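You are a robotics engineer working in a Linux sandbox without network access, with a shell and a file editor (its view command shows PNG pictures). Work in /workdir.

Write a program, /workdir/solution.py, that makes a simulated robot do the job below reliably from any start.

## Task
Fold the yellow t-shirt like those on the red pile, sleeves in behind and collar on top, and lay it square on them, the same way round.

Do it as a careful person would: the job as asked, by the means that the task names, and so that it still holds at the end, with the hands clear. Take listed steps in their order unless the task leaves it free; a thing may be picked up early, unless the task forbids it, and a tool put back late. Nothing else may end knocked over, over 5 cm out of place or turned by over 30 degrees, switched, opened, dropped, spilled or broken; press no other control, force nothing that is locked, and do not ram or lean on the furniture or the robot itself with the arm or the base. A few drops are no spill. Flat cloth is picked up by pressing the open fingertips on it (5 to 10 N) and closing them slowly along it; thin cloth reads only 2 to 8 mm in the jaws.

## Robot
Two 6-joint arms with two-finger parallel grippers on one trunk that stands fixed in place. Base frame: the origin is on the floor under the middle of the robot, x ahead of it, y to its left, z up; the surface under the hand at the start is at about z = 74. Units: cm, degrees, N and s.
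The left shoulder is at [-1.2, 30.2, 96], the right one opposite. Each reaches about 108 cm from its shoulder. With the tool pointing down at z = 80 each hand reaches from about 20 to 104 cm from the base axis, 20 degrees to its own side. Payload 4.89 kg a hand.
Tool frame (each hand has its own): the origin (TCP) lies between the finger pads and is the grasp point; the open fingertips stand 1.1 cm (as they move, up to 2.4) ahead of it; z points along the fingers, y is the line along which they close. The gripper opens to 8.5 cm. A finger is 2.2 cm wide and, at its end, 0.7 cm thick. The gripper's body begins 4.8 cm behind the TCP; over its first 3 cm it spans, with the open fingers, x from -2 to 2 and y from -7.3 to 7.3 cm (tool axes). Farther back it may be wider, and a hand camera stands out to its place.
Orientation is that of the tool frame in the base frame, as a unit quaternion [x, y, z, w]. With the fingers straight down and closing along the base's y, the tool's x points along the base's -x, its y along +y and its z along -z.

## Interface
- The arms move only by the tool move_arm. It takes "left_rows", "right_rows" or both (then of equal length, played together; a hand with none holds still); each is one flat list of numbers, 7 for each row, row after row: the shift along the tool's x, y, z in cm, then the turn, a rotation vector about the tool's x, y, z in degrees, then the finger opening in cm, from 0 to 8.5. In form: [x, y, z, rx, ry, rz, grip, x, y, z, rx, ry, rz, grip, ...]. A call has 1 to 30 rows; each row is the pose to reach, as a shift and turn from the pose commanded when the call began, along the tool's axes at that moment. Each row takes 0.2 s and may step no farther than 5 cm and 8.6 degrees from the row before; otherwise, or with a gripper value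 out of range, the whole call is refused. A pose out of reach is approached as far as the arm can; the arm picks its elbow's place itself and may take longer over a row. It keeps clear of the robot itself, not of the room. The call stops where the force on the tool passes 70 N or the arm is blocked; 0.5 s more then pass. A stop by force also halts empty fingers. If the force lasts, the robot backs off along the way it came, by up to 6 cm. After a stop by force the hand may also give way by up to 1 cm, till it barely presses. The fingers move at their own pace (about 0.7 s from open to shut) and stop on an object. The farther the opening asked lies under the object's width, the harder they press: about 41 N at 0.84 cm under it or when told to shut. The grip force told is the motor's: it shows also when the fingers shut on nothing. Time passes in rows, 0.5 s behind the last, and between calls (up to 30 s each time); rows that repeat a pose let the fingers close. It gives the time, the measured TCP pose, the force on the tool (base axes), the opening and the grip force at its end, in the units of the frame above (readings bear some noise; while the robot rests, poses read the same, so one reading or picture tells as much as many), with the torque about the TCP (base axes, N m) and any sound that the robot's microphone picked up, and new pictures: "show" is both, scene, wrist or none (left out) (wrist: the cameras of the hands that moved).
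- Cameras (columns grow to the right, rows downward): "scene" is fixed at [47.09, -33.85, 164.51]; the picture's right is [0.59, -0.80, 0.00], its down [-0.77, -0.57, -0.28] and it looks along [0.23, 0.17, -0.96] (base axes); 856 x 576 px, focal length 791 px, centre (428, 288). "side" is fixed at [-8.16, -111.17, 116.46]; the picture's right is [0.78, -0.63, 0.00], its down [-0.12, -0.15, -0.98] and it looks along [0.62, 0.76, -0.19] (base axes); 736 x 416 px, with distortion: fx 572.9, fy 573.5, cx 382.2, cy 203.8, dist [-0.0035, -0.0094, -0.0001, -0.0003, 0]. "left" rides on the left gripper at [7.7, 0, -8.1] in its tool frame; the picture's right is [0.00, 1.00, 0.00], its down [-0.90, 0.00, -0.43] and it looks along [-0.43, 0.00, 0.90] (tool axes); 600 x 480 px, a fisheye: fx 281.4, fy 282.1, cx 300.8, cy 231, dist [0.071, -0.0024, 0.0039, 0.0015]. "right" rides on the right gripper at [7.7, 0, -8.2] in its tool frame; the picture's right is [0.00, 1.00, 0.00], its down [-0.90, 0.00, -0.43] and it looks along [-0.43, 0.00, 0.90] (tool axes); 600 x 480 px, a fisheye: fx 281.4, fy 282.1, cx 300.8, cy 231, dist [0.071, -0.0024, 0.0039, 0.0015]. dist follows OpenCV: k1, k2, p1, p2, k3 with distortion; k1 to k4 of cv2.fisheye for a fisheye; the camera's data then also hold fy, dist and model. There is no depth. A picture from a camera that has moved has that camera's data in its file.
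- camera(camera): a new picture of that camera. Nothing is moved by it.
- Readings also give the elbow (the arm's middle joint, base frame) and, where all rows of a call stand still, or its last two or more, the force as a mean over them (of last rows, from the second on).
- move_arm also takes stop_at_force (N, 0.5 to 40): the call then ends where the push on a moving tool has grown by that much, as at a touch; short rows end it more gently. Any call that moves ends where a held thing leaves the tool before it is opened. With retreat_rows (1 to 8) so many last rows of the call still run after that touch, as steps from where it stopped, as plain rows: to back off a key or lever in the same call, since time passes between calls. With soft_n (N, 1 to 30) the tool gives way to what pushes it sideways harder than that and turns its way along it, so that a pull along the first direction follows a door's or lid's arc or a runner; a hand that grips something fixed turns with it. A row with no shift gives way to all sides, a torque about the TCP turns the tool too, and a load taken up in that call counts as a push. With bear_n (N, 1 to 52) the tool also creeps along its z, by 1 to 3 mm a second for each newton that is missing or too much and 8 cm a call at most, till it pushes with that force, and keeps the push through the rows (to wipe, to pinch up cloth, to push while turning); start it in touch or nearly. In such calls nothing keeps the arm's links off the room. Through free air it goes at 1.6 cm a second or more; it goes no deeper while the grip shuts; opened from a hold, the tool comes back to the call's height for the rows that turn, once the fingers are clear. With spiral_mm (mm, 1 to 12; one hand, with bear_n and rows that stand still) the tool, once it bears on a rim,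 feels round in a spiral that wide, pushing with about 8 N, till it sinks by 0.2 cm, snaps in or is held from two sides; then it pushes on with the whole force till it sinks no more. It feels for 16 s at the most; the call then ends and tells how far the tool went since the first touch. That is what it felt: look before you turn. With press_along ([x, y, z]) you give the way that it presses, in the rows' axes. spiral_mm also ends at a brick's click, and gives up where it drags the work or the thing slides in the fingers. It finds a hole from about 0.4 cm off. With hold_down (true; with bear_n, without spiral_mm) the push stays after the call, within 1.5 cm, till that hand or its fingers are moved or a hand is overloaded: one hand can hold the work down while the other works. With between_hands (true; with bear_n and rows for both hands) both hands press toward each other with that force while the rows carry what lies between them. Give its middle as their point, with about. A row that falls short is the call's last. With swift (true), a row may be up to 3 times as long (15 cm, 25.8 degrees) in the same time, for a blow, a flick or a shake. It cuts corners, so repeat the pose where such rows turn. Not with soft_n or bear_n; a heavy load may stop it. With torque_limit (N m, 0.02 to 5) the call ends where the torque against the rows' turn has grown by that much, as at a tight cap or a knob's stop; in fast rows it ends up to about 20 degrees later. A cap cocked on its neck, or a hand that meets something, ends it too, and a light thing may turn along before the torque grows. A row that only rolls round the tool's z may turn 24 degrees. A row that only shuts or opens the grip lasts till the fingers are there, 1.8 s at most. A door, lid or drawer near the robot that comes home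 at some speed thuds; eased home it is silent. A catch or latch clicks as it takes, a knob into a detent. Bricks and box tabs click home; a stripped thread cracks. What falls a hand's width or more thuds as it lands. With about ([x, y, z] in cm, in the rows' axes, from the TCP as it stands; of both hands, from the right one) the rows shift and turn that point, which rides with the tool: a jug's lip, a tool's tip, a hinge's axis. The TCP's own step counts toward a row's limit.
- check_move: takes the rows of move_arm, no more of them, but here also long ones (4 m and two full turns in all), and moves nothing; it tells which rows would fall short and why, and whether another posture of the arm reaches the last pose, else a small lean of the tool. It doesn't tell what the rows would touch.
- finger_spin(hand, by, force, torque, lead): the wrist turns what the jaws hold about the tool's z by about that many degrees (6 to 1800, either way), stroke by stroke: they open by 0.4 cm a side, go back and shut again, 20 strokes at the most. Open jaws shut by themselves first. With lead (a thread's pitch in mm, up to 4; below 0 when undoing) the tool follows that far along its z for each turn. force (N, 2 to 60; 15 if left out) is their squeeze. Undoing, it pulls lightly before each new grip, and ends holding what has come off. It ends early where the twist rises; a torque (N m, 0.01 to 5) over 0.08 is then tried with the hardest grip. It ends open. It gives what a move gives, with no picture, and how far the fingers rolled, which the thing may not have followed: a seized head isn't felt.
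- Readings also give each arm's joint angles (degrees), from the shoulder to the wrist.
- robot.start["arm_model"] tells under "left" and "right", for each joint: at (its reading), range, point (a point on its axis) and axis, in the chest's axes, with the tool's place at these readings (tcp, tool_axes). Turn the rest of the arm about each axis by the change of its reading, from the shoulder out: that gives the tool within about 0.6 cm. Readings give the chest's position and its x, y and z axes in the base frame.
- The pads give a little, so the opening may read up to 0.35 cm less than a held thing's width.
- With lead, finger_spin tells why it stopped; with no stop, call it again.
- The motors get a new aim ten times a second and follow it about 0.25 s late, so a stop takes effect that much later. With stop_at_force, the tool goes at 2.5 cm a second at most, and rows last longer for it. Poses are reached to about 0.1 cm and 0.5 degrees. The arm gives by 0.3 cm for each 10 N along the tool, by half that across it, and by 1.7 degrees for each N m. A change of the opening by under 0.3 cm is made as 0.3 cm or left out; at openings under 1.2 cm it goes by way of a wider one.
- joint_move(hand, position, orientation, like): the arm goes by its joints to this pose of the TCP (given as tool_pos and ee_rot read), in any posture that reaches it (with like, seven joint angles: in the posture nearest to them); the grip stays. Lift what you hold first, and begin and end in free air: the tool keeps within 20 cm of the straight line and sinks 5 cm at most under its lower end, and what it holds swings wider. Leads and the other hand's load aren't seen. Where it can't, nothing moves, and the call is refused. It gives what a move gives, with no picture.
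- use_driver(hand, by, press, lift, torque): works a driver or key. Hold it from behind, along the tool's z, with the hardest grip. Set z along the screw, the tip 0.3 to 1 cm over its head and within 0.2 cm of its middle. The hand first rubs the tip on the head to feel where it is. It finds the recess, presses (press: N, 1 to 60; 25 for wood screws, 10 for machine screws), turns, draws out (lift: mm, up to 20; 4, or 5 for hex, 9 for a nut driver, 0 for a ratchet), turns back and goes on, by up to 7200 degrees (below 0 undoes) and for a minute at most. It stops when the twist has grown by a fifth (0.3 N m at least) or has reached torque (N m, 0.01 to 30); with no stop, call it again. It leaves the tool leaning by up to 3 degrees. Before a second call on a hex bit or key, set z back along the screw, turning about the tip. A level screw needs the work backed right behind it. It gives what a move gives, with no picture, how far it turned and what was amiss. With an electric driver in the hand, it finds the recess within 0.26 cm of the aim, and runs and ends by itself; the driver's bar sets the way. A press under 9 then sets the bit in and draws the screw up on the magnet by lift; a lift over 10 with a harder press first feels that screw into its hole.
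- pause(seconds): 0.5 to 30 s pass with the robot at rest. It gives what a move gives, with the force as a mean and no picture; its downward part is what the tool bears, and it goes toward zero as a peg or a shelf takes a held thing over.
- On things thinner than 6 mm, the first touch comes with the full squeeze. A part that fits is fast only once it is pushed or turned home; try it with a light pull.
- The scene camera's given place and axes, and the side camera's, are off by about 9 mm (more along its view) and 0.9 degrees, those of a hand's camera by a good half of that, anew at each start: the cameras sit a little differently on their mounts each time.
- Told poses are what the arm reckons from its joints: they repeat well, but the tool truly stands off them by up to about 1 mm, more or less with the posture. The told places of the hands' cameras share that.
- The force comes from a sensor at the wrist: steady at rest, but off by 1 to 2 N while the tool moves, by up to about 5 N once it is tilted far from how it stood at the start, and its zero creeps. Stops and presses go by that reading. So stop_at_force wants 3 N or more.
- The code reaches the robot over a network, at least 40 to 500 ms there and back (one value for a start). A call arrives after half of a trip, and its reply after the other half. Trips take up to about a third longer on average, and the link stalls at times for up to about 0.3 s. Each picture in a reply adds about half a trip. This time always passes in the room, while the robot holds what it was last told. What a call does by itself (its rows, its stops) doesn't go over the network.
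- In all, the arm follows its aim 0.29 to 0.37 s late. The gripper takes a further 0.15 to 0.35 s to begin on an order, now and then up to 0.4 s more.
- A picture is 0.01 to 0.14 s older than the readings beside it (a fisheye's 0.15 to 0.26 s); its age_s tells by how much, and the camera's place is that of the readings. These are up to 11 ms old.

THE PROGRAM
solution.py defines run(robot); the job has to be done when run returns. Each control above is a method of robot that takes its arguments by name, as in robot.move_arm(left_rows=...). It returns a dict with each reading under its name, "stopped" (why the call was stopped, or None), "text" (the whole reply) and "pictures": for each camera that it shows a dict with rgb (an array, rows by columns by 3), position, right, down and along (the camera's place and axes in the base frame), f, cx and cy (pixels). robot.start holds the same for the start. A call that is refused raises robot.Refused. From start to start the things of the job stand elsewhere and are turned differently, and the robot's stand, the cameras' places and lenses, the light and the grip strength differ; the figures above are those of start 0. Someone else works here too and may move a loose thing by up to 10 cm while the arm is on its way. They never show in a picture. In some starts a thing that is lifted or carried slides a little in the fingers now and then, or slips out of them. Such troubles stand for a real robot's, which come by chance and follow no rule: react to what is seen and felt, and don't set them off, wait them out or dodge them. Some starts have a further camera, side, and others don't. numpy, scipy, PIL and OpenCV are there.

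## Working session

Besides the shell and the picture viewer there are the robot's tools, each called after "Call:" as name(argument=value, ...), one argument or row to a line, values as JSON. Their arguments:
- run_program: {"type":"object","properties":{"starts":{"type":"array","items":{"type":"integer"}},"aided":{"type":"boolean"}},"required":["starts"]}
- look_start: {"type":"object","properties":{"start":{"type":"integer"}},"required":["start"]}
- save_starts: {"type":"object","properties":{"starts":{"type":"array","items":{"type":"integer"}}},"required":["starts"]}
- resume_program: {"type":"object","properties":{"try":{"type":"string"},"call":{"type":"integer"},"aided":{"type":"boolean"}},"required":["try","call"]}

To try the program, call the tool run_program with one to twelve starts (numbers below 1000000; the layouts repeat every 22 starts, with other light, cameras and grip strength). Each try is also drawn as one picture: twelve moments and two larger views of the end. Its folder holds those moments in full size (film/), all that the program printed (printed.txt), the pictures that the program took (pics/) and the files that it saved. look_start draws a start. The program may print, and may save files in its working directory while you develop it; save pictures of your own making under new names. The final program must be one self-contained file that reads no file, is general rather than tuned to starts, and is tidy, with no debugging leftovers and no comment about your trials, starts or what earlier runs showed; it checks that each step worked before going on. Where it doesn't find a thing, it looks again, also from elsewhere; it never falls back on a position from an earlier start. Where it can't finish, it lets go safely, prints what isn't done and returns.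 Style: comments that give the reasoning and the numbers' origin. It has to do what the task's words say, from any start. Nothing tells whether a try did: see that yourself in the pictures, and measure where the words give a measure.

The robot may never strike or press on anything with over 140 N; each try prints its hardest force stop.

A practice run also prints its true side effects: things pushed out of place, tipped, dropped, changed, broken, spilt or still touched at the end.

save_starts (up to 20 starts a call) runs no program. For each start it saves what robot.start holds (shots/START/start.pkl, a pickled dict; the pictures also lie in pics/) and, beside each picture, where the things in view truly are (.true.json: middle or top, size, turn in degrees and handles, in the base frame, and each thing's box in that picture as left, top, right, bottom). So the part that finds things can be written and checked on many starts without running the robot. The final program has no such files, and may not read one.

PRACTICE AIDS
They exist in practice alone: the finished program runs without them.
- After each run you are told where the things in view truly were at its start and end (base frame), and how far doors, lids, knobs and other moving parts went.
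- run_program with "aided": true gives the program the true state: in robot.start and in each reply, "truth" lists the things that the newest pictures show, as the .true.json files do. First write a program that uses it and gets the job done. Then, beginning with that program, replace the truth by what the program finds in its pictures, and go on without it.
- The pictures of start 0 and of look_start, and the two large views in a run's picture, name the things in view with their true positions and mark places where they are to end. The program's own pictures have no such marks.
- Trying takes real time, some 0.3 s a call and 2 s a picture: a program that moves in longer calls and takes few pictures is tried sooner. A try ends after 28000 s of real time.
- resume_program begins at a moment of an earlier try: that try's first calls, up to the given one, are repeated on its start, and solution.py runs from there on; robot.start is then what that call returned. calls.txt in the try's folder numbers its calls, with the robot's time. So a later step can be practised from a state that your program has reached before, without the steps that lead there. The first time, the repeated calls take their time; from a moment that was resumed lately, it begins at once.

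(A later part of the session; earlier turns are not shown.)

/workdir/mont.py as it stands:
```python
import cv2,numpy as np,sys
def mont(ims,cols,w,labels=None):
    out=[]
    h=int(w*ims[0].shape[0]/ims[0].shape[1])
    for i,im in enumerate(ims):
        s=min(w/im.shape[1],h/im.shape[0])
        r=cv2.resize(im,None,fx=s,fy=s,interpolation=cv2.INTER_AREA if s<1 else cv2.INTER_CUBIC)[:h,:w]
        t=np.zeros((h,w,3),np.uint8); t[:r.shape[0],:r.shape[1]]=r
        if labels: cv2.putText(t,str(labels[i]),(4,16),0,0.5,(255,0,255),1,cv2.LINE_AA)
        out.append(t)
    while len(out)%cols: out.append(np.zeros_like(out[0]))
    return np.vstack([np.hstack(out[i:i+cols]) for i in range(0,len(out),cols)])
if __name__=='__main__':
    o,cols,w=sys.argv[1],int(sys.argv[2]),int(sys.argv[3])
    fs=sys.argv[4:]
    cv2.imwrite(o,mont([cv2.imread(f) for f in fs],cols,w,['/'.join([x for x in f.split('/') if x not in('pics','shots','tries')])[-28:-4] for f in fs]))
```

```bash
cd /workdir; cat dev.py rv.py fv.py fake.py t8.py; ls runs/007_start12 runs/017_start12 runs/009_start12; cat runs/007_start12/log.txt | cut -c1-260; cat runs/009_start12/log.txt | cut -c1-260
```

```text
import glob,os,json,pickle,numpy as np,cv2
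def source(): return ''.join(open(f).read() for f in sorted(glob.glob('/workdir/src/*.py')))
exec(compile(source(),'main','exec'),globals())
def shot(i): return pickle.load(open(f'/workdir/shots/{i}/start.pkl','rb'))
def loadcam(png):
    c=json.load(open(png[:-4]+'.json')); c['rgb']=cv2.imread(png)[...,::-1].copy(); return c
def save(f,rgb): cv2.imwrite(f,np.ascontiguousarray(rgb[...,::-1]))
from mont import mont
def things(i):
    ts={}
    for f in glob.glob(f'/workdir/shots/{i%22}/pics/*.true.json'):
        t=json.load(open(f)); t=t if isinstance(t,list) else t['things']
        for x in t:
            if x['name'] not in ts or x['centre'][2]>ts[x['name']]['centre'][2]: ts[x['name']]=x
    return ts
np.set_printoptions(precision=2,suppress=True,linewidth=200)
def runview(run,pic,low=(-4,-8),high=(100,62),z=0.3,scale=10):
    fr=np.load(f'/workdir/runs/{run}/frame.npz')
    if pic is None: f=sorted(glob.glob(f'/workdir/runs/{run}/pics/*_right.png'))[-1]
    else: f=f'/workdir/runs/{run}/pics/{pic}.png'
    return TopView(Picture(loadcam(f),fr['o'],fr['f']),low,high,z,scale)
def draw(v,marks=(),lines=(),g=5):
    im=v.rgb.copy()
    for x in range(-10,110,g):
        for y in range(-10,70,g): cv2.circle(im,tuple(v.cells((x,y)).astype(int)),2 if x%10==0 and y%10==0 else 1,(255,255,255),-1)
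    for m in marks: cv2.circle(im,tuple(v.cells(m).astype(int)),3,(255,0,255),1)
    for l in lines: cv2.polylines(im,[v.cells(l).astype(np.int32)],True,(0,0,255),1,cv2.LINE_AA)
    im=np.ascontiguousarray(im[::-1,:,::-1])
    for x in range(0,110,10):
        cv2.putText(im,str(x),(int(v.cells((x,0))[0])-6,im.shape[0]-3),0,0.35,(255,255,0),1)
        cv2.putText(im,str(x),(2,im.shape[0]-int(v.cells((0,x))[1])+3),0,0.35,(255,255,0),1)
    return im
log=print
def checked(*a): pass
def show(*a,**k): pass
def note(rig,s,p): print('  ',round(rig.now['time_s'],1),*[np.r_[rig.tcp(h)+TIP*rig.axes(h)[:,2],rig.axes(h)[:,2],rig.pose(h)[6]] for h in rig.arms])
"""rv.py run [pics...]: top views of the overhead pictures of a run"""
from dev import *
import sys
def overheads(run):
    out=[]
    for f in sorted(glob.glob(f'runs/{run}/pics/*_right.json')):
        c=json.load(open(f))
        if c['position'][2]>108 and c['along'][2]<-0.8: out.append(os.path.basename(f)[:-5])
    return out
ims=[];lab=[]
args=sys.argv[1:]; lo,hi=(-2,-6),(62,54); last=99; cols=3; w=560
while args[0].startswith('-'):
    o=args.pop(0)
    if o=='-w': lo,hi=(-2,-6),(98,56)
    if o[1]=='n': last=int(o[2:])
    if o[1]=='c': cols=int(o[2:]); w=min(800,1680//cols)
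for run in args:
    for p in overheads(run)[-last:]:
        ims.append(draw(runview(run,p,lo,hi,0.3,w/(hi[0]-lo[0])))); lab.append(run+' '+p[:3])
cv2.imwrite('v/a.png',mont(ims,min(cols,len(ims)),w,lab))
"""fv.py run: montage of last pictures"""
import sys,glob,cv2
from mont import mont
ims=[];lab=[]
for a in sys.argv[2:]:
    for f in sorted(glob.glob('runs/'+a)):
        ims.append(cv2.imread(f)); lab.append(f[5:].replace('_start','s').replace('pics/','').replace('film/',''))
c=int(sys.argv[1]); cv2.imwrite('v/a.png',mont(ims,c,min(856,1680//c),lab))
"""kinematic dry run: replays rows, no pictures"""
from dev import *
class Fake:
    Refused=RuntimeError
    def __init__(s,i=0):
        s.start=shot(i); s.now={k:v for k,v in s.start.items()}; s.t=0; s.rig=None
    def move_arm(s,**a):
        now=dict(s.now); n=0
        for h in('left','right'):
            if h+'_rows' in a:
                rows=np.array(a[h+'_rows']).reshape(-1,7); n=len(rows); assert n<=30
                p=np.array(now[h+'_tool_pos']); R=Rotation.from_quat(now[h+'_ee_rot'])
                P=p+R.apply(rows[:,:3]); Q=R*Rotation.from_rotvec(rows[:,3:6],degrees=True)
                if s.rig:
                    rg=s.rig; sp=min(rg.arms[h].spare((x-rg.origin)@rg.frame,q.as_matrix()[:,2]@rg.frame) for x,q in zip(P,Q))
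                    if sp<0.5: print('   !! reach',h,round(sp,1))
                now[h+'_tool_pos']=list(P[-1]); now[h+'_ee_rot']=list(Q[-1].as_quat()); now[h+'_grip_width']=max(rows[-1,6],0.3)
        s.t+=n*0.2+0.7; now['time_s']=s.t; now['stopped']=None; s.now=now; return now
from fake import *
r=Fake(12); f=Folder(r); r.rig=f.rig
z=np.load('runs/007_start12/frame.npz'); f.rig.set_frame(z['o'],z['f'])
f.view=lambda *a,**k:None
f.clear_view(f.rig.plan())
class P: centre=np.array([76,36.]); axis=heading(95)
try: f.carry(np.array([24.3,-5.5]),heading(84),P)
except KeyError: pass
runs/007_start12:
calls.txt
film
film.png
frame.npz
log.txt
pics
printed.txt
solution.py
top01.png
top02.png
top03.png
top04.png
top05.png
top06.png

runs/009_start12:
calls.txt
film
film.png
frame.npz
log.txt
pics
printed.txt
solution.py
top01.png
top02.png
top03.png

runs/017_start12:
calls.txt
film
film.png
frame.npz
log.txt
pics
printed.txt
solution.py
top01.png
t2.6 rt3 l [ 47.   -5.7 108.2] tilt0 roll37 w8.53 F [0.1 0.4 0.3] r [ 60.  -45.  127.6] tilt0 roll-27 w8.53 F [-0.5  0.1 -0.9] 
   truth [ 60.1 -39.3  74.6] [ 64.3 -35.9  74.2] [ 65.7 -42.7  74.1] [ 71.3 -25.6  74.7] [ 71.2 -37.1  74.2] 0.2 82.0
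t5.8 rt9 l [ 42.  -26.   26.4] tilt20 roll8 w8.53 F [0.6 0.1 0.5] r [48.7 30.4 18.1] tilt0 roll-71 w8.53 F [-0.1 -0.8 -1. ] 
   truth [39.5 13.1  0.6] [34.2 13.6  0.2] [37.9 19.4  0.1] [21.9 11.2  0.7] [30.1 19.3  0.2] 0.2 82.0
t7.4 rt12 l [ 42.  -26.   26.4] tilt20 roll8 w8.53 F [ 0.3 -0.1  0.5] r [53.3 23.9 18. ] tilt0 roll-68 w8.53 F [-0.4  0.1 -0.6] 
   truth [39.5 13.1  0.6] [34.2 13.6  0.2] [37.9 19.4  0.1] [21.9 11.2  0.7] [30.1 19.3  0.2] 0.2 82.0
tip [47.  24.1] 100.6905283565856 [46.5 23.5  3.3] [0.8 0.6]
t13.0 rt19 l [ 42.  -26.   26.4] tilt20 roll8 w8.53 F [ 0.4 -0.2  0.5] r [18.9  4.8 18.1] tilt0 roll57 w8.53 F [ 0.3  0.6 -0.3] 
   truth [39.5 13.1  0.6] [34.2 13.6  0.2] [37.9 19.4  0.1] [21.9 11.2  0.7] [30.1 19.3  0.2] 0.2 82.0
t14.6 rt22 l [ 42.  -26.   26.4] tilt20 roll8 w8.53 F [ 0.2 -0.1  0.5] r [16.  12.1 18. ] tilt0 roll61 w8.53 F [ 0.6 -0.6 -1. ] 
   truth [39.5 13.1  0.6] [34.2 13.6  0.2] [37.9 19.4  0.1] [21.9 11.2  0.7] [30.1 19.3  0.2] 0.2 82.0
tip [22.1 10.3] 83.00380978551699 [22.2 10.7  1.5] [-1.  -0.3]
t16.7 rt25 l [ 42.  -26.   26.4] tilt20 roll8 w8.53 F [ 0.3 -0.1  0.3] r [23.1 11.  12. ] tilt0 roll57 w4.00 F [-0.   0.4 -0.7] 
   truth [39.5 13.1  0.6] [34.2 13.6  0.2] [37.9 19.4  0.1] [21.9 11.2  0.7] [30.1 19.3  0.2] 0.2 82.0
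t23.9 rt81 l [ 42.  -26.   26.4] tilt20 roll8 w8.53 F [ 0.4 -0.2  0.3] r [23.1 10.9  0.2] tilt0 roll57 w0.52 F [ 0.8 -3.5 13.1] 
   truth [39.5 13.1  0.6] [34.2 13.6  0.2] [37.9 19.4  0.1] [22.2 10.9  1.5] [30.1 19.3  0.2] 0.2 82.0
t28.8 rt123 l [ 42.  -26.   26.4] tilt20 roll8 w8.53 F [ 0.4 -0.6  0.6] r [28.4  6.3 62.5] tilt8 roll13 w0.31 F [ 0.  -0.3 -1.9] 
   truth [33.   4.3 24.3] [26.7  4.1  8. ] [32.6  8.1 12.3] [27.8  6.8 63.8] [23.7  7.3 37.3] 0.13 138.0
t33.8 rt160 l [31.2  3.  24. ] tilt1 roll-2 w8.53 F [ 0.  -0.4  0.1] r [61.7 47.6 14. ] tilt0 roll-3 w0.31 F [-0.4 -1.  -0.8] 
   truth [44.9 17.9  1.9] [30.   5.2  0.2] [39.1 14.6  0.5] [61.8 48.4 15.2] [47.8 37.8  0.2] 0.42 89.6
trail [30.1  5.4] [-0.7 -0.7] 78.17588325020319 54.57332483126781
t37.5 rt185 l [30.8  6.3  0.2] tilt0 roll-27 w0.23 F [ 1.8 -1.4  9.7] r [61.8 47.6 14. ] tilt0 roll-3 w0.31 F [-0.6 -0.6 -0.8] 
   truth [44.7 17.9  1.8] [30.5  5.9  1. ] [39.  14.6  0.3] [61.9 48.3 15.2] [47.8 37.8  0.2] 0.41 89.6
t41.2 rt211 l [37.1  1.  41.8] tilt19 roll1 w0.23 F [0.6 0.3 0. ] r [46.3 53.7 42.3] tilt14 roll-4 w0.31 F [-0.1 -0.2 -1.8] 
   truth [38.3 21.4 19.7] [37.   0.2 42.4] [39.9 15.9  7.6] [46.2 54.2 43.6] [43.3 42.1 18. ] 0.17 118.1
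t47.8 rt256 l [16.2  1.1 14.3] tilt20 roll-12 w0.23 F [0.6 0.1 0.4] r [45.9 24.1 34. ] tilt0 roll-22 w8.53 F [-0.5  0.2 -1.3] 
   truth [25.3 19.5  0.2] [16.1  0.4 14.9] [37.3 14.9  0.1] [24.  51.6  0.5] [30.  41.3  0.2] 0.42 90.5
third [37.7 13.6] [ 0.7 -0.7] 76.82454466481414
t56.2 rt302 l [16.2  1.1 14.3] tilt20 roll-12 w0.23 F [ 0.7 -0.3  0.3] r [36.7 14.4  0.2] tilt0 roll6 w0.39 F [-1.1 -1.5 10.9] 
   truth [25.4 19.1  0.2] [16.1  0.4 14.9] [36.8 14.5  0.1] [24.  51.6  0.6] [30.1 41.   0.2] 0.41 90.5
t60.8 rt340 l [17.   3.1 46.3] tilt29 roll-11 w0.23 F [0.8 1.3 0. ] r [20.4 38.3 44.5] tilt41 roll-65 w0.39 F [-1.2 -1.5 -1.8] 
   truth [21.9  0.1 18.8] [16.9  2.2 46.7] [20.5 38.3 44.3] [11.7 25.3  0.1] [21.1 42.6 19.6] 0.16 122.5
t65.0 rt371 l [45.9  3.   3.4] tilt19 roll8 w0.23 F [0.6 0.6 0.8] r [56.2 37.4  3.2] tilt0 roll-37 w0.39 F [-1.1 -1.4 -0.7] 
   truth [27.8 -1.6 -1.1] [45.8  2.4  3.9] [56.3 37.3  3. ] [13.3 26.2  0.2] [36.4 41.2  0.2] 0.69 79.6
t69.8 rt388 l [ 41.8 -26.1  26.2] tilt20 roll8 w8.53 F [0.6 0.1 0.2] r [37.1 23.9 50.1] tilt0 roll-30 w8.53 F [-0.2 -0.1 -0.9] 
   truth [27.8 -1.6 -1.1] [46.   2.8  0.2] [59.  38.6  0.9] [13.3 26.2  0.2] [36.4 41.2  0.2] 0.72 77.2
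   CHECK every row is in reach
t50.9 rt40 rows11 l [16.2  1.1 14.3] tilt20 roll-12 w0.23 F [ 1.1 -0.1  0.4] r [37.7 13.6  8.1] tilt0 roll-115 w4.03 F [-0.6  0.1 -0.4] 
   truth [25.3 19.5  0.2] [16.1  0.4 14.9] [37.3 14.9  0.1] [24.  51.6  0.5] [30.  41.3  0.2] 0.42 90.5
   CHECK every row is in reach
t53.8 rt50 rows7 l [16.2  1.1 14.3] tilt20 roll-12 w0.23 F [ 0.2 -0.1  0. ] r [36.6 15.1  0.2] tilt0 roll-115 w0.23 F [ 0.3  2.7 13.7] 
   truth [25.4 18.9  0.2] [16.1  0.4 14.9] [36.3 15.1  0.2] [24.  51.4  0.5] [30.2 40.6  0.2] 0.42 90.5
   CHECK every row is in reach
t58.9 rt78 rows21 l [48.   8.9 44.6] tilt37 roll12 w0.23 F [ 0.1 -0.1  0.3] r [57.9 42.2 52.2] tilt3 roll-2 w0.23 F [-0.2 -0.8 -1.4] 
   truth [48.5  4.6 16.5] [47.8  8.1 44.9] [58.  42.2 52.1] [52.9 36.1  1.7] [57.5 48.5 25.8] 0.14 128.1
   CHECK every row is in reach
t64.1 rt104 rows21 l [12.9  4.   2.9] tilt14 roll-10 w0.23 F [ 0.8  0.1 -0.1] r [ 5.9 35.   3.2] tilt8 roll-33 w0.23 F [ 0.9  0.5 -0.7] 
   truth [39.7 -1.6  0.3] [13.   3.4  3.7] [ 6.  35.   3.2] [51.8 34.   0.1] [29.9 45.6  0.7] 0.85 79.2
   CHECK every row is in reach
t68.8 rt115 rows17 l [ 38.1 -21.9  24. ] tilt0 roll3 w8.48 F [-0.6  0.2 -0.3] r [37.  23.9 50. ] tilt0 roll-30 w8.53 F [-0.2 -0.4 -1.2] 
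   truth [39.  -1.9  0.3] [12.6  2.7  0.3] [ 5.  35.   0.4] [51.6 33.6  0.1] [30.  45.7  0.5] 0.86 77.4
marks [29.9 47.1] {-1: array([11.4,  2.8]), 1: array([39. , -1.8])} {-1: array([ 2.8, 34.7]), 1: array([53.5, 32. ])}
```

View /workdir/start0/pics/000_scene.png

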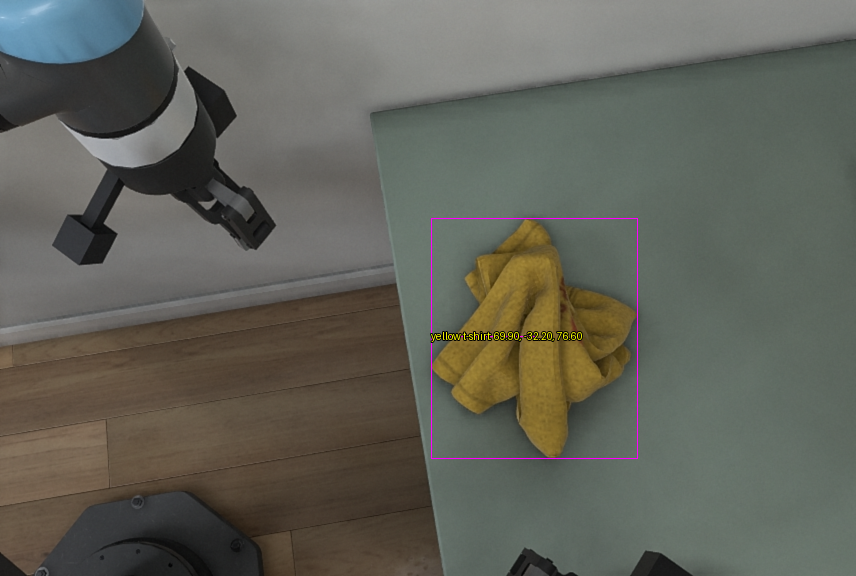

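```bash
cd /workdir; python3 fv.py 3 '007_start12/top0[1456].png' '009_start12/top0[13].png' '010_start12/top*.png' '011_start12/top*.png' '014_start12/top*.png' '017_start12/top*.png'; for r in 010 011 014 017; do echo == $r; grep -v -e CHECK runs/${r}_start12/log.txt | cut -c1-220; done
```

```text
== 010
marks [29.9 47.1] {-1: array([11.1,  3.1]), 1: array([39. , -1.8])} {-1: array([ 2.7, 34.8]), 1: array([53.5, 32.2])}
t72.0 rt110 rows11 l [38.2  1.9  8. ] tilt0 roll-3 w4.47 F [ 0.1 -0.1 -0.4] r [52.2 32.2  8. ] tilt0 roll-20 w4.52 F [-0.4 -0.5 -0.5] 
   truth [39.  -1.9  0.3] [12.6  2.7  0.3] [ 5.  35.   0.4] [51.6 33.6  0.1] [30.  45.7  0.5] 0.86 77.4
t79.2 rt141 rows7 l [38.1  2.1  0.2] tilt0 roll-3 w0.65 F [-2.3  0.1 10.7] r [51.9 32.5  0.2] tilt0 roll-19 w0.36 F [-1.8  0.2 15. ] 
   truth [38.4 -0.5  0.1] [14.1  2.3  0.4] [ 5.4 35.4  0.4] [52.1 34.1  0.1] [30.8 45.5  0.5] 0.86 77.2
fold {'left': array([38.2,  1.9]), 'right': array([52.1, 32.4])} {'left': np.float64(4.903863501801828), 'right': np.float64(13.615362206435918)}
t82.5 rt160 rows13 l [29.1  2.8  1. ] tilt0 roll-9 w0.36 F [ 0.4 -0.1  1.2] r [25.8 35.1  0.6] tilt0 roll-39 w0.36 F [ 0.6 -0.8  2.1] 
   truth [29.1  0.2  0.9] [14.1  2.3  0.4] [ 5.4 35.4  0.4] [26.1 36.7  0.5] [30.7 45.7  0.4] 0.62 78.0
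t86.9 rt173 rows16 l [ 38.1 -22.   23.9] tilt0 roll3 w8.53 F [-0.1  0.1 -0.4] r [37.  24.2 50. ] tilt0 roll-29 w8.53 F [ 0.3  0.1 -0.6] 
   truth [28.2  0.2  1.6] [14.2  2.4  0.5] [ 5.8 35.5  0.4] [26.6 36.2  1.3] [30.9 45.7  0.2] 0.62 77.9
marks [29.5 47.1] {-1: array([12.2,  2.8]), 1: array([33.1, -0.9])} {-1: array([ 3.5, 35.4]), 1: array([38.8, 40.7])}
t90.6 rt175 rows13 l [14.2  3.1  8.8] tilt28 roll10 w4.52 F [0.2 0.1 0.5] r [ 6.3 35.1 10.1] tilt20 roll-51 w4.84 F [ 2.3 -0.7 -1.8] stopped in row 13 (right hand): the force on the tool passed its limit at 70 N (the rea
   SHORT right [ 4.8 34.4 10.6] [ 6.2 34.2 12.4]
   SHORT left [14.   3.2 10.6] [14.6  2.1 11. ]
   truth [28.2  0.2  1.6] [14.2  2.4  0.5] [ 5.8 35.5  0.4] [26.6 36.2  1.3] [30.9 45.7  0.2] 0.62 77.9
stopped in row 13 (right hand): the force on the tool passed its limit at 70 N (the readings are from after the stop); the commanded pose is now the measured one
== 011
marks [29.5 47.1] {-1: array([12.,  3.]), 1: array([33.1, -0.9])} {-1: array([ 3.5, 35.3]), 1: array([38.8, 40.7])}
t91.5 rt65 rows13 l [13.4  4.2  8.4] tilt29 roll11 w4.03 F [0.8 0.1 0.7] r [ 4.9 35.2  8.6] tilt30 roll-9 w3.95 F [ 1.6  1.1 -0.6] 
   truth [28.2  0.2  1.6] [14.2  2.4  0.5] [ 5.8 35.5  0.4] [26.6 36.2  1.3] [30.9 45.7  0.2] 0.62 77.9
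t98.7 rt88 rows7 l [13.5  4.6  0.7] tilt30 roll11 w0.65 F [ 2.3 -0.3 10.7] r [ 5.  35.3  0.8] tilt30 roll-9 w0.29 F [3.  2.3 8.3] 
   truth [27.   0.   1.4] [13.4  2.6  1.2] [ 5.3 35.   0.6] [25.4 35.7  1.3] [29.3 45.3  0.4] 0.61 78.0
fold {'left': array([13.4,  4.4]), 'right': array([ 4.9, 35.2])} {'left': np.float64(2.567675660062003), 'right': np.float64(11.264747301139336)} {'left': array([-0.4,  0.9]), 'right': array([-0.6,  0.8])}
t102.5 rt106 rows15 l [18.4  3.9  1. ] tilt2 roll14 w0.60 F [-0.4 -0.4  1.6] r [27.2 33.1  1.2] tilt0 roll1 w0.29 F [-0.8 -0.2  3.3] 
   truth [27.   0.   1.4] [18.3  2.2  2.3] [27.4 32.8  1.2] [25.7 35.7  0.6] [29.5 45.3  0.2] 0.47 78.3
t107.8 rt119 rows15 l [ 37.8 -22.   23.9] tilt0 roll3 w8.53 F [-0.2  0.1 -0.5] r [36.8 24.2 49.9] tilt0 roll-30 w8.48 F [-0.4 -0.1 -0.9] 
   truth [27.   0.   1.4] [18.3  1.4  0.4] [29.5 30.9  1.7] [25.5 35.1  0.9] [29.1 45.1  0.2] 0.48 78.2
[15.   1.6] [31.4 -1.4] [28.6 46.5]
t111.2 rt121 rows12 l [ 37.8 -22.   23.9] tilt0 roll3 w8.53 F [ 0.1  0.  -0.7] r [23.4  2.7  8. ] tilt0 roll30 w4.00 F [-0.3 -0.  -0.9] 
   truth [27.   0.   1.4] [18.3  1.4  0.4] [29.5 30.9  1.7] [25.5 35.1  0.9] [29.1 45.1  0.2] 0.48 78.2
t115.0 rt131 rows7 l [ 37.9 -22.1  23.9] tilt0 roll3 w8.53 F [-0.1 -0.3 -0.3] r [23.4  2.9  0.2] tilt0 roll30 w0.36 F [ 2.1  0.6 13.7] 
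   truth [26.3 -0.2  1.2] [18.8  0.8  0.6] [29.4 30.7  1.8] [25.5 34.9  1. ] [29.3 44.9  0.2] 0.47 78.0
t119.3 rt150 rows18 l [ 37.8 -22.   23.9] tilt0 roll3 w8.53 F [ 0.1 -0.4 -0.3] r [28.  39.8  1.3] tilt0 roll53 w0.36 F [ 0.1 -1.   2.8] 
   truth [29.8 38.7  0.5] [29.1 28.5  5. ] [29.6 31.4  1.5] [25.4 35.2  0.7] [29.4 44.9  0.2] 0.26 80.6
t123.7 rt162 rows16 l [ 38.  -22.   23.9] tilt0 roll3 w8.53 F [-0.4 -0.1 -0.1] r [37.1 24.1 49.9] tilt0 roll-30 w8.53 F [-0.1 -0.3 -1.2] 
   truth [29.8 38.1  1. ] [29.1 28.   4.9] [29.6 31.   1.5] [25.4 34.6  0.9] [29.2 44.6  0.2] 0.26 80.4
== 014
t111.5 rt28 rows13 l [17.1  3.4  8.1] tilt5 roll-106 w3.04 F [ 0.4 -0.1  0.4] r [29.9  2.4  8.3] tilt15 roll37 w2.99 F [ 1.  -0.1 -0.5] 
   truth [27.   0.   1.4] [18.3  1.4  0.4] [29.5 30.9  1.7] [25.5 35.1  0.9] [29.1 45.1  0.2] 0.48 78.2
t118.5 rt73 rows7 l [17.1  3.7  0.4] tilt6 roll-106 w0.60 F [ 0.8  1.9 11.8] r [30.   2.7  0.6] tilt15 roll38 w0.23 F [ 2.3  0.5 15.9] 
   truth [26.6 -0.3  1.7] [18.2  2.2  0.2] [29.4 30.9  1.7] [25.4 35.   0.9] [29.2 45.   0.2] 0.47 78.2
t121.4 rt96 rows11 l [ 14.  -21.8   4.7] tilt11 roll-111 w0.44 F [0.5 0.9 0.1] r [ 27.  -22.7   4.8] tilt20 roll9 w0.23 F [ 1.   1.  -0.9] 
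   truth [ 24.  -25.2   4.6] [ 15.3 -23.2   4.1] [25.7  4.8  1.8] [21.9  9.1  0.9] [26.1 19.   0.2] 0.47 80.8
t125.7 rt126 rows17 l [18.4 14.2  3.4] tilt17 roll-103 w0.44 F [ 0.1 -0.4  0.5] r [31.1 12.2  3.4] tilt17 roll46 w0.23 F [ 1.1  1.  -0.6] 
   truth [27.5 10.9  5.5] [19.6 12.9  2.8] [25.7  5.2  1.3] [21.9  9.1  0.9] [26.1 19.   0.2] 0.25 81.1
t130.5 rt146 rows18 l [ 38. -22.  24.] tilt0 roll3 w8.48 F [-0.1  0.1  0.1] r [37.3 23.7 50. ] tilt0 roll-30 w8.53 F [-0.2 -0.5 -0.6] 
   truth [27.9 13.2  5.6] [20.1 17.2  4.1] [25.7  5.   1.3] [21.9  9.1  0.9] [26.1 19.   0.2] 0.25 80.4
t134.5 rt150 rows15 l [ 38. -22.  24.] tilt0 roll3 w8.48 F [-0.1 -0.  -0.4] r [77.4 37.6 26. ] tilt0 roll10 w8.53 F [ 0.  -0.4 -0.1] 
   truth [27.9 13.2  5.6] [20.1 17.2  4.1] [25.7  5.   1.3] [21.9  9.1  0.9] [26.1 19.   0.2] 0.25 80.4
pile [74.9 35.2] 95.44378613483997 20.289202158634925 22.918709522571547 5.3545585
t138.8 rt155 rows17 l [ 30.  -48.   33.9] tilt0 roll-7 w8.48 F [-0.3  0.1 -0.5] r [27.   7.9 26.1] tilt0 roll-47 w8.53 F [-0.5 -0.1 -0.7] 
   truth [27.9 13.2  5.6] [20.1 17.2  4.1] [25.7  5.   1.3] [21.9  9.1  0.9] [26.1 19.   0.2] 0.25 80.4
[23.4  8.4] 81.29823378900448 19.4679237761636 24.298421422651415
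t144.2 rt161 rows23 l [ 30. -48.  34.] tilt0 roll-7 w8.48 F [-0.1  0.4 -0.8] r [22.  -0.8  0.3] tilt65 roll6 w8.53 F [ 0.1  1.7 -0.7] 
   truth [27.9 13.2  5.6] [20.1 17.2  4.1] [25.7  5.   1.3] [21.9  9.1  0.9] [26.1 19.   0.2] 0.25 80.4
t146.4 rt174 rows1 l [ 30. -48.  34.] tilt0 roll-7 w8.48 F [-0.   0.1 -0.6] r [22.  -0.7  0.4] tilt66 roll6 w0.44 F [0.6 2.6 2.5] 
   truth [27.9 13.3  5.5] [19.4 17.2  3.9] [25.7  5.   1.2] [21.9  9.1  0.9] [26.1 19.   0.2] 0.25 80.3
t150.4 rt205 rows16 l [ 30.  -47.9  34. ] tilt0 roll-7 w8.48 F [-0.2 -0.2 -0.6] r [24.7 16.4 27.2] tilt0 roll38 w0.39 F [-0.5 -0.9 -1.9] 
   truth [29.8 16.5  5.1] [20.  21.1  6.6] [27.  17.  19.6] [23.6 17.5 15.8] [25.5 18.9  5.3] 0.1 104.4
t156.9 rt248 rows29 l [ 29.9 -47.9  34. ] tilt0 roll-7 w8.48 F [-0.3 -0.1 -0.5] r [73.5 50.1 28. ] tilt0 roll-79 w0.39 F [-0.1 -0.1 -1.2] 
   truth [68.8 48.1  5.5] [78.4 45.6  7.1] [71.5 49.1 20.3] [74.9 49.3 16.4] [72.8 47.4  5.8] 0.1 105.1
t160.9 rt284 rows16 l [ 29.9 -47.9  34. ] tilt0 roll-7 w8.48 F [ 0.1 -0.4 -0.3] r [75.8 26.7  6.5] tilt58 roll-72 w0.39 F [ 0.9  3.  -1. ] 
   SHORT right [76.  23.9  6.8] [76.  24.7  7.7] time_s: 160.9 | left_tool_pos: [24.09, 10.87, 110.42] | left_ee_rot: [0.387, 0.922, 0.0, 0.001] | left_ft_force: [-0.3, 0.2, -0.3] | left_moment: [-0.02, -0.04, -0.01] | l
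   truth [67.5 45.8  4.5] [78.2 43.7  4.4] [72.2 33.6  5.4] [75.1 38.5  7.6] [72.6 47.3  3.9] 0.23 84.0
t162.7 rt298 rows8 l [ 30.  -47.9  34. ] tilt0 roll-7 w8.48 F [-0.2 -0.2 -0.6] r [75.8 26.6  6.3] tilt58 roll-72 w2.99 F [ 0.9  2.8 -1.2] 
   SHORT right [76.5 18.8 20.1] [76.  24.5  7.6] time_s: 162.7 | left_tool_pos: [24.09, 10.85, 110.42] | left_ee_rot: [0.386, 0.923, 0.001, 0.001] | left_ft_force: [0.0, 0.3, -0.6] | left_moment: [-0.04, 0.01, -0.01] | l
   truth [67.2 45.8  4.3] [78.3 43.7  4.3] [72.3 33.7  5.4] [75.1 38.8  7.7] [72.5 47.4  3.8] 0.23 83.8
an arm fell short of its aim
== 017
t149.6 rt200 rows6 l [ 30. -48.  34.] tilt0 roll-7 w8.48 F [-0.1  0.1 -0.4] r [22.  -0.6  0.3] tilt74 roll3 w8.53 F [ 0.1  1.6 -1.5] 
   truth [27.6  9.8  5.4] [18.6 13.9  3.6] [25.   1.4  1.3] [21.3  5.5  0.9] [25.4 15.5  0.2] 0.23 80.1
t153.3 rt240 rows1 l [ 30. -48.  34.] tilt0 roll-7 w8.48 F [-0.1 -0.1 -0.5] r [21.9 -0.9  0.4] tilt74 roll4 w1.12 F [ 1.6 -4.8 -0.8] 
   truth [27.3  9.6  5.4] [18.3 13.5  3.6] [25.   1.3  1.1] [21.2  5.3  0.9] [25.2 15.3  0.2] 0.22 80.1
t157.1 rt288 rows15 l [ 30.  -47.9  34. ] tilt0 roll-7 w8.48 F [ 0.3  0.1 -0.6] r [24.3 13.2 21.5] tilt0 roll35 w0.91 F [ 0.  -0.3 -1.6] 
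   truth [27.7 13.9  3.8] [18.9 17.7  6.5] [26.8 13.4 18.4] [22.8 14.2 15.2] [23.9 14.7  4.2] 0.1 100.2
t160.3 rt326 rows12 l [ 29.5 -19.8  21.4] tilt72 roll-26 w8.48 F [ 1.1 -0.6  1. ] r [24.4 13.3 21.5] tilt0 roll35 w0.91 F [ 0.1 -0.8 -1.3] 
   truth [27.8 14.1  3.8] [19.1 18.   6.5] [26.8 13.4 18.4] [22.8 14.3 15.2] [23.9 14.9  4.2] 0.1 100.2
t166.8 rt403 rows29 l [ 29.5 -19.8  21.3] tilt72 roll-26 w8.48 F [ 1.1 -0.3  0.7] r [73.5 50.2 24.1] tilt0 roll-79 w0.88 F [-0.6 -0.5 -1.4] 
   truth [71.3 48.1  5.6] [78.7 46.4  8.6] [71.4 49.5 20.8] [75.3 49.9 17.5] [74.1 48.5  6.6] 0.1 102.7
t170.0 rt447 rows12 l [ 29.5 -19.8  21.3] tilt72 roll-26 w8.48 F [ 1.1 -0.1  0.8] r [75.4 29.8  5.7] tilt50 roll-73 w0.88 F [1.4 3.3 0.7] 
   truth [70.6 45.8  4.6] [78.5 42.9  4.8] [72.4 32.4  4.8] [76.5 35.9  6. ] [75.4 46.6  4.3] 0.2 85.9
t173.4 rt472 rows11 l [ 29.5 -19.8  21.3] tilt72 roll-26 w8.48 F [ 1.2 -0.3  0.9] r [76.3 20.6 17.9] tilt19 roll-67 w2.96 F [ 0.6  0.9 -1.4] 
   truth [70.4 45.8  4.6] [78.6 42.9  4.7] [72.4 32.4  5.2] [76.4 36.2  6.5] [75.4 46.7  4.3] 0.23 83.3
t177.1 rt477 rows15 l [ 29.5 -19.8  21.3] tilt72 roll-26 w8.48 F [ 1.4 -0.4  0.9] r [74.9 36.2 26. ] tilt0 roll7 w8.53 F [ 0.5 -0.6 -0.9] 
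   truth [70.4 45.8  4.6] [78.6 42.9  4.7] [72.4 32.4  5.2] [76.4 36.2  6.5] [75.4 46.7  4.3] 0.23 83.3
```

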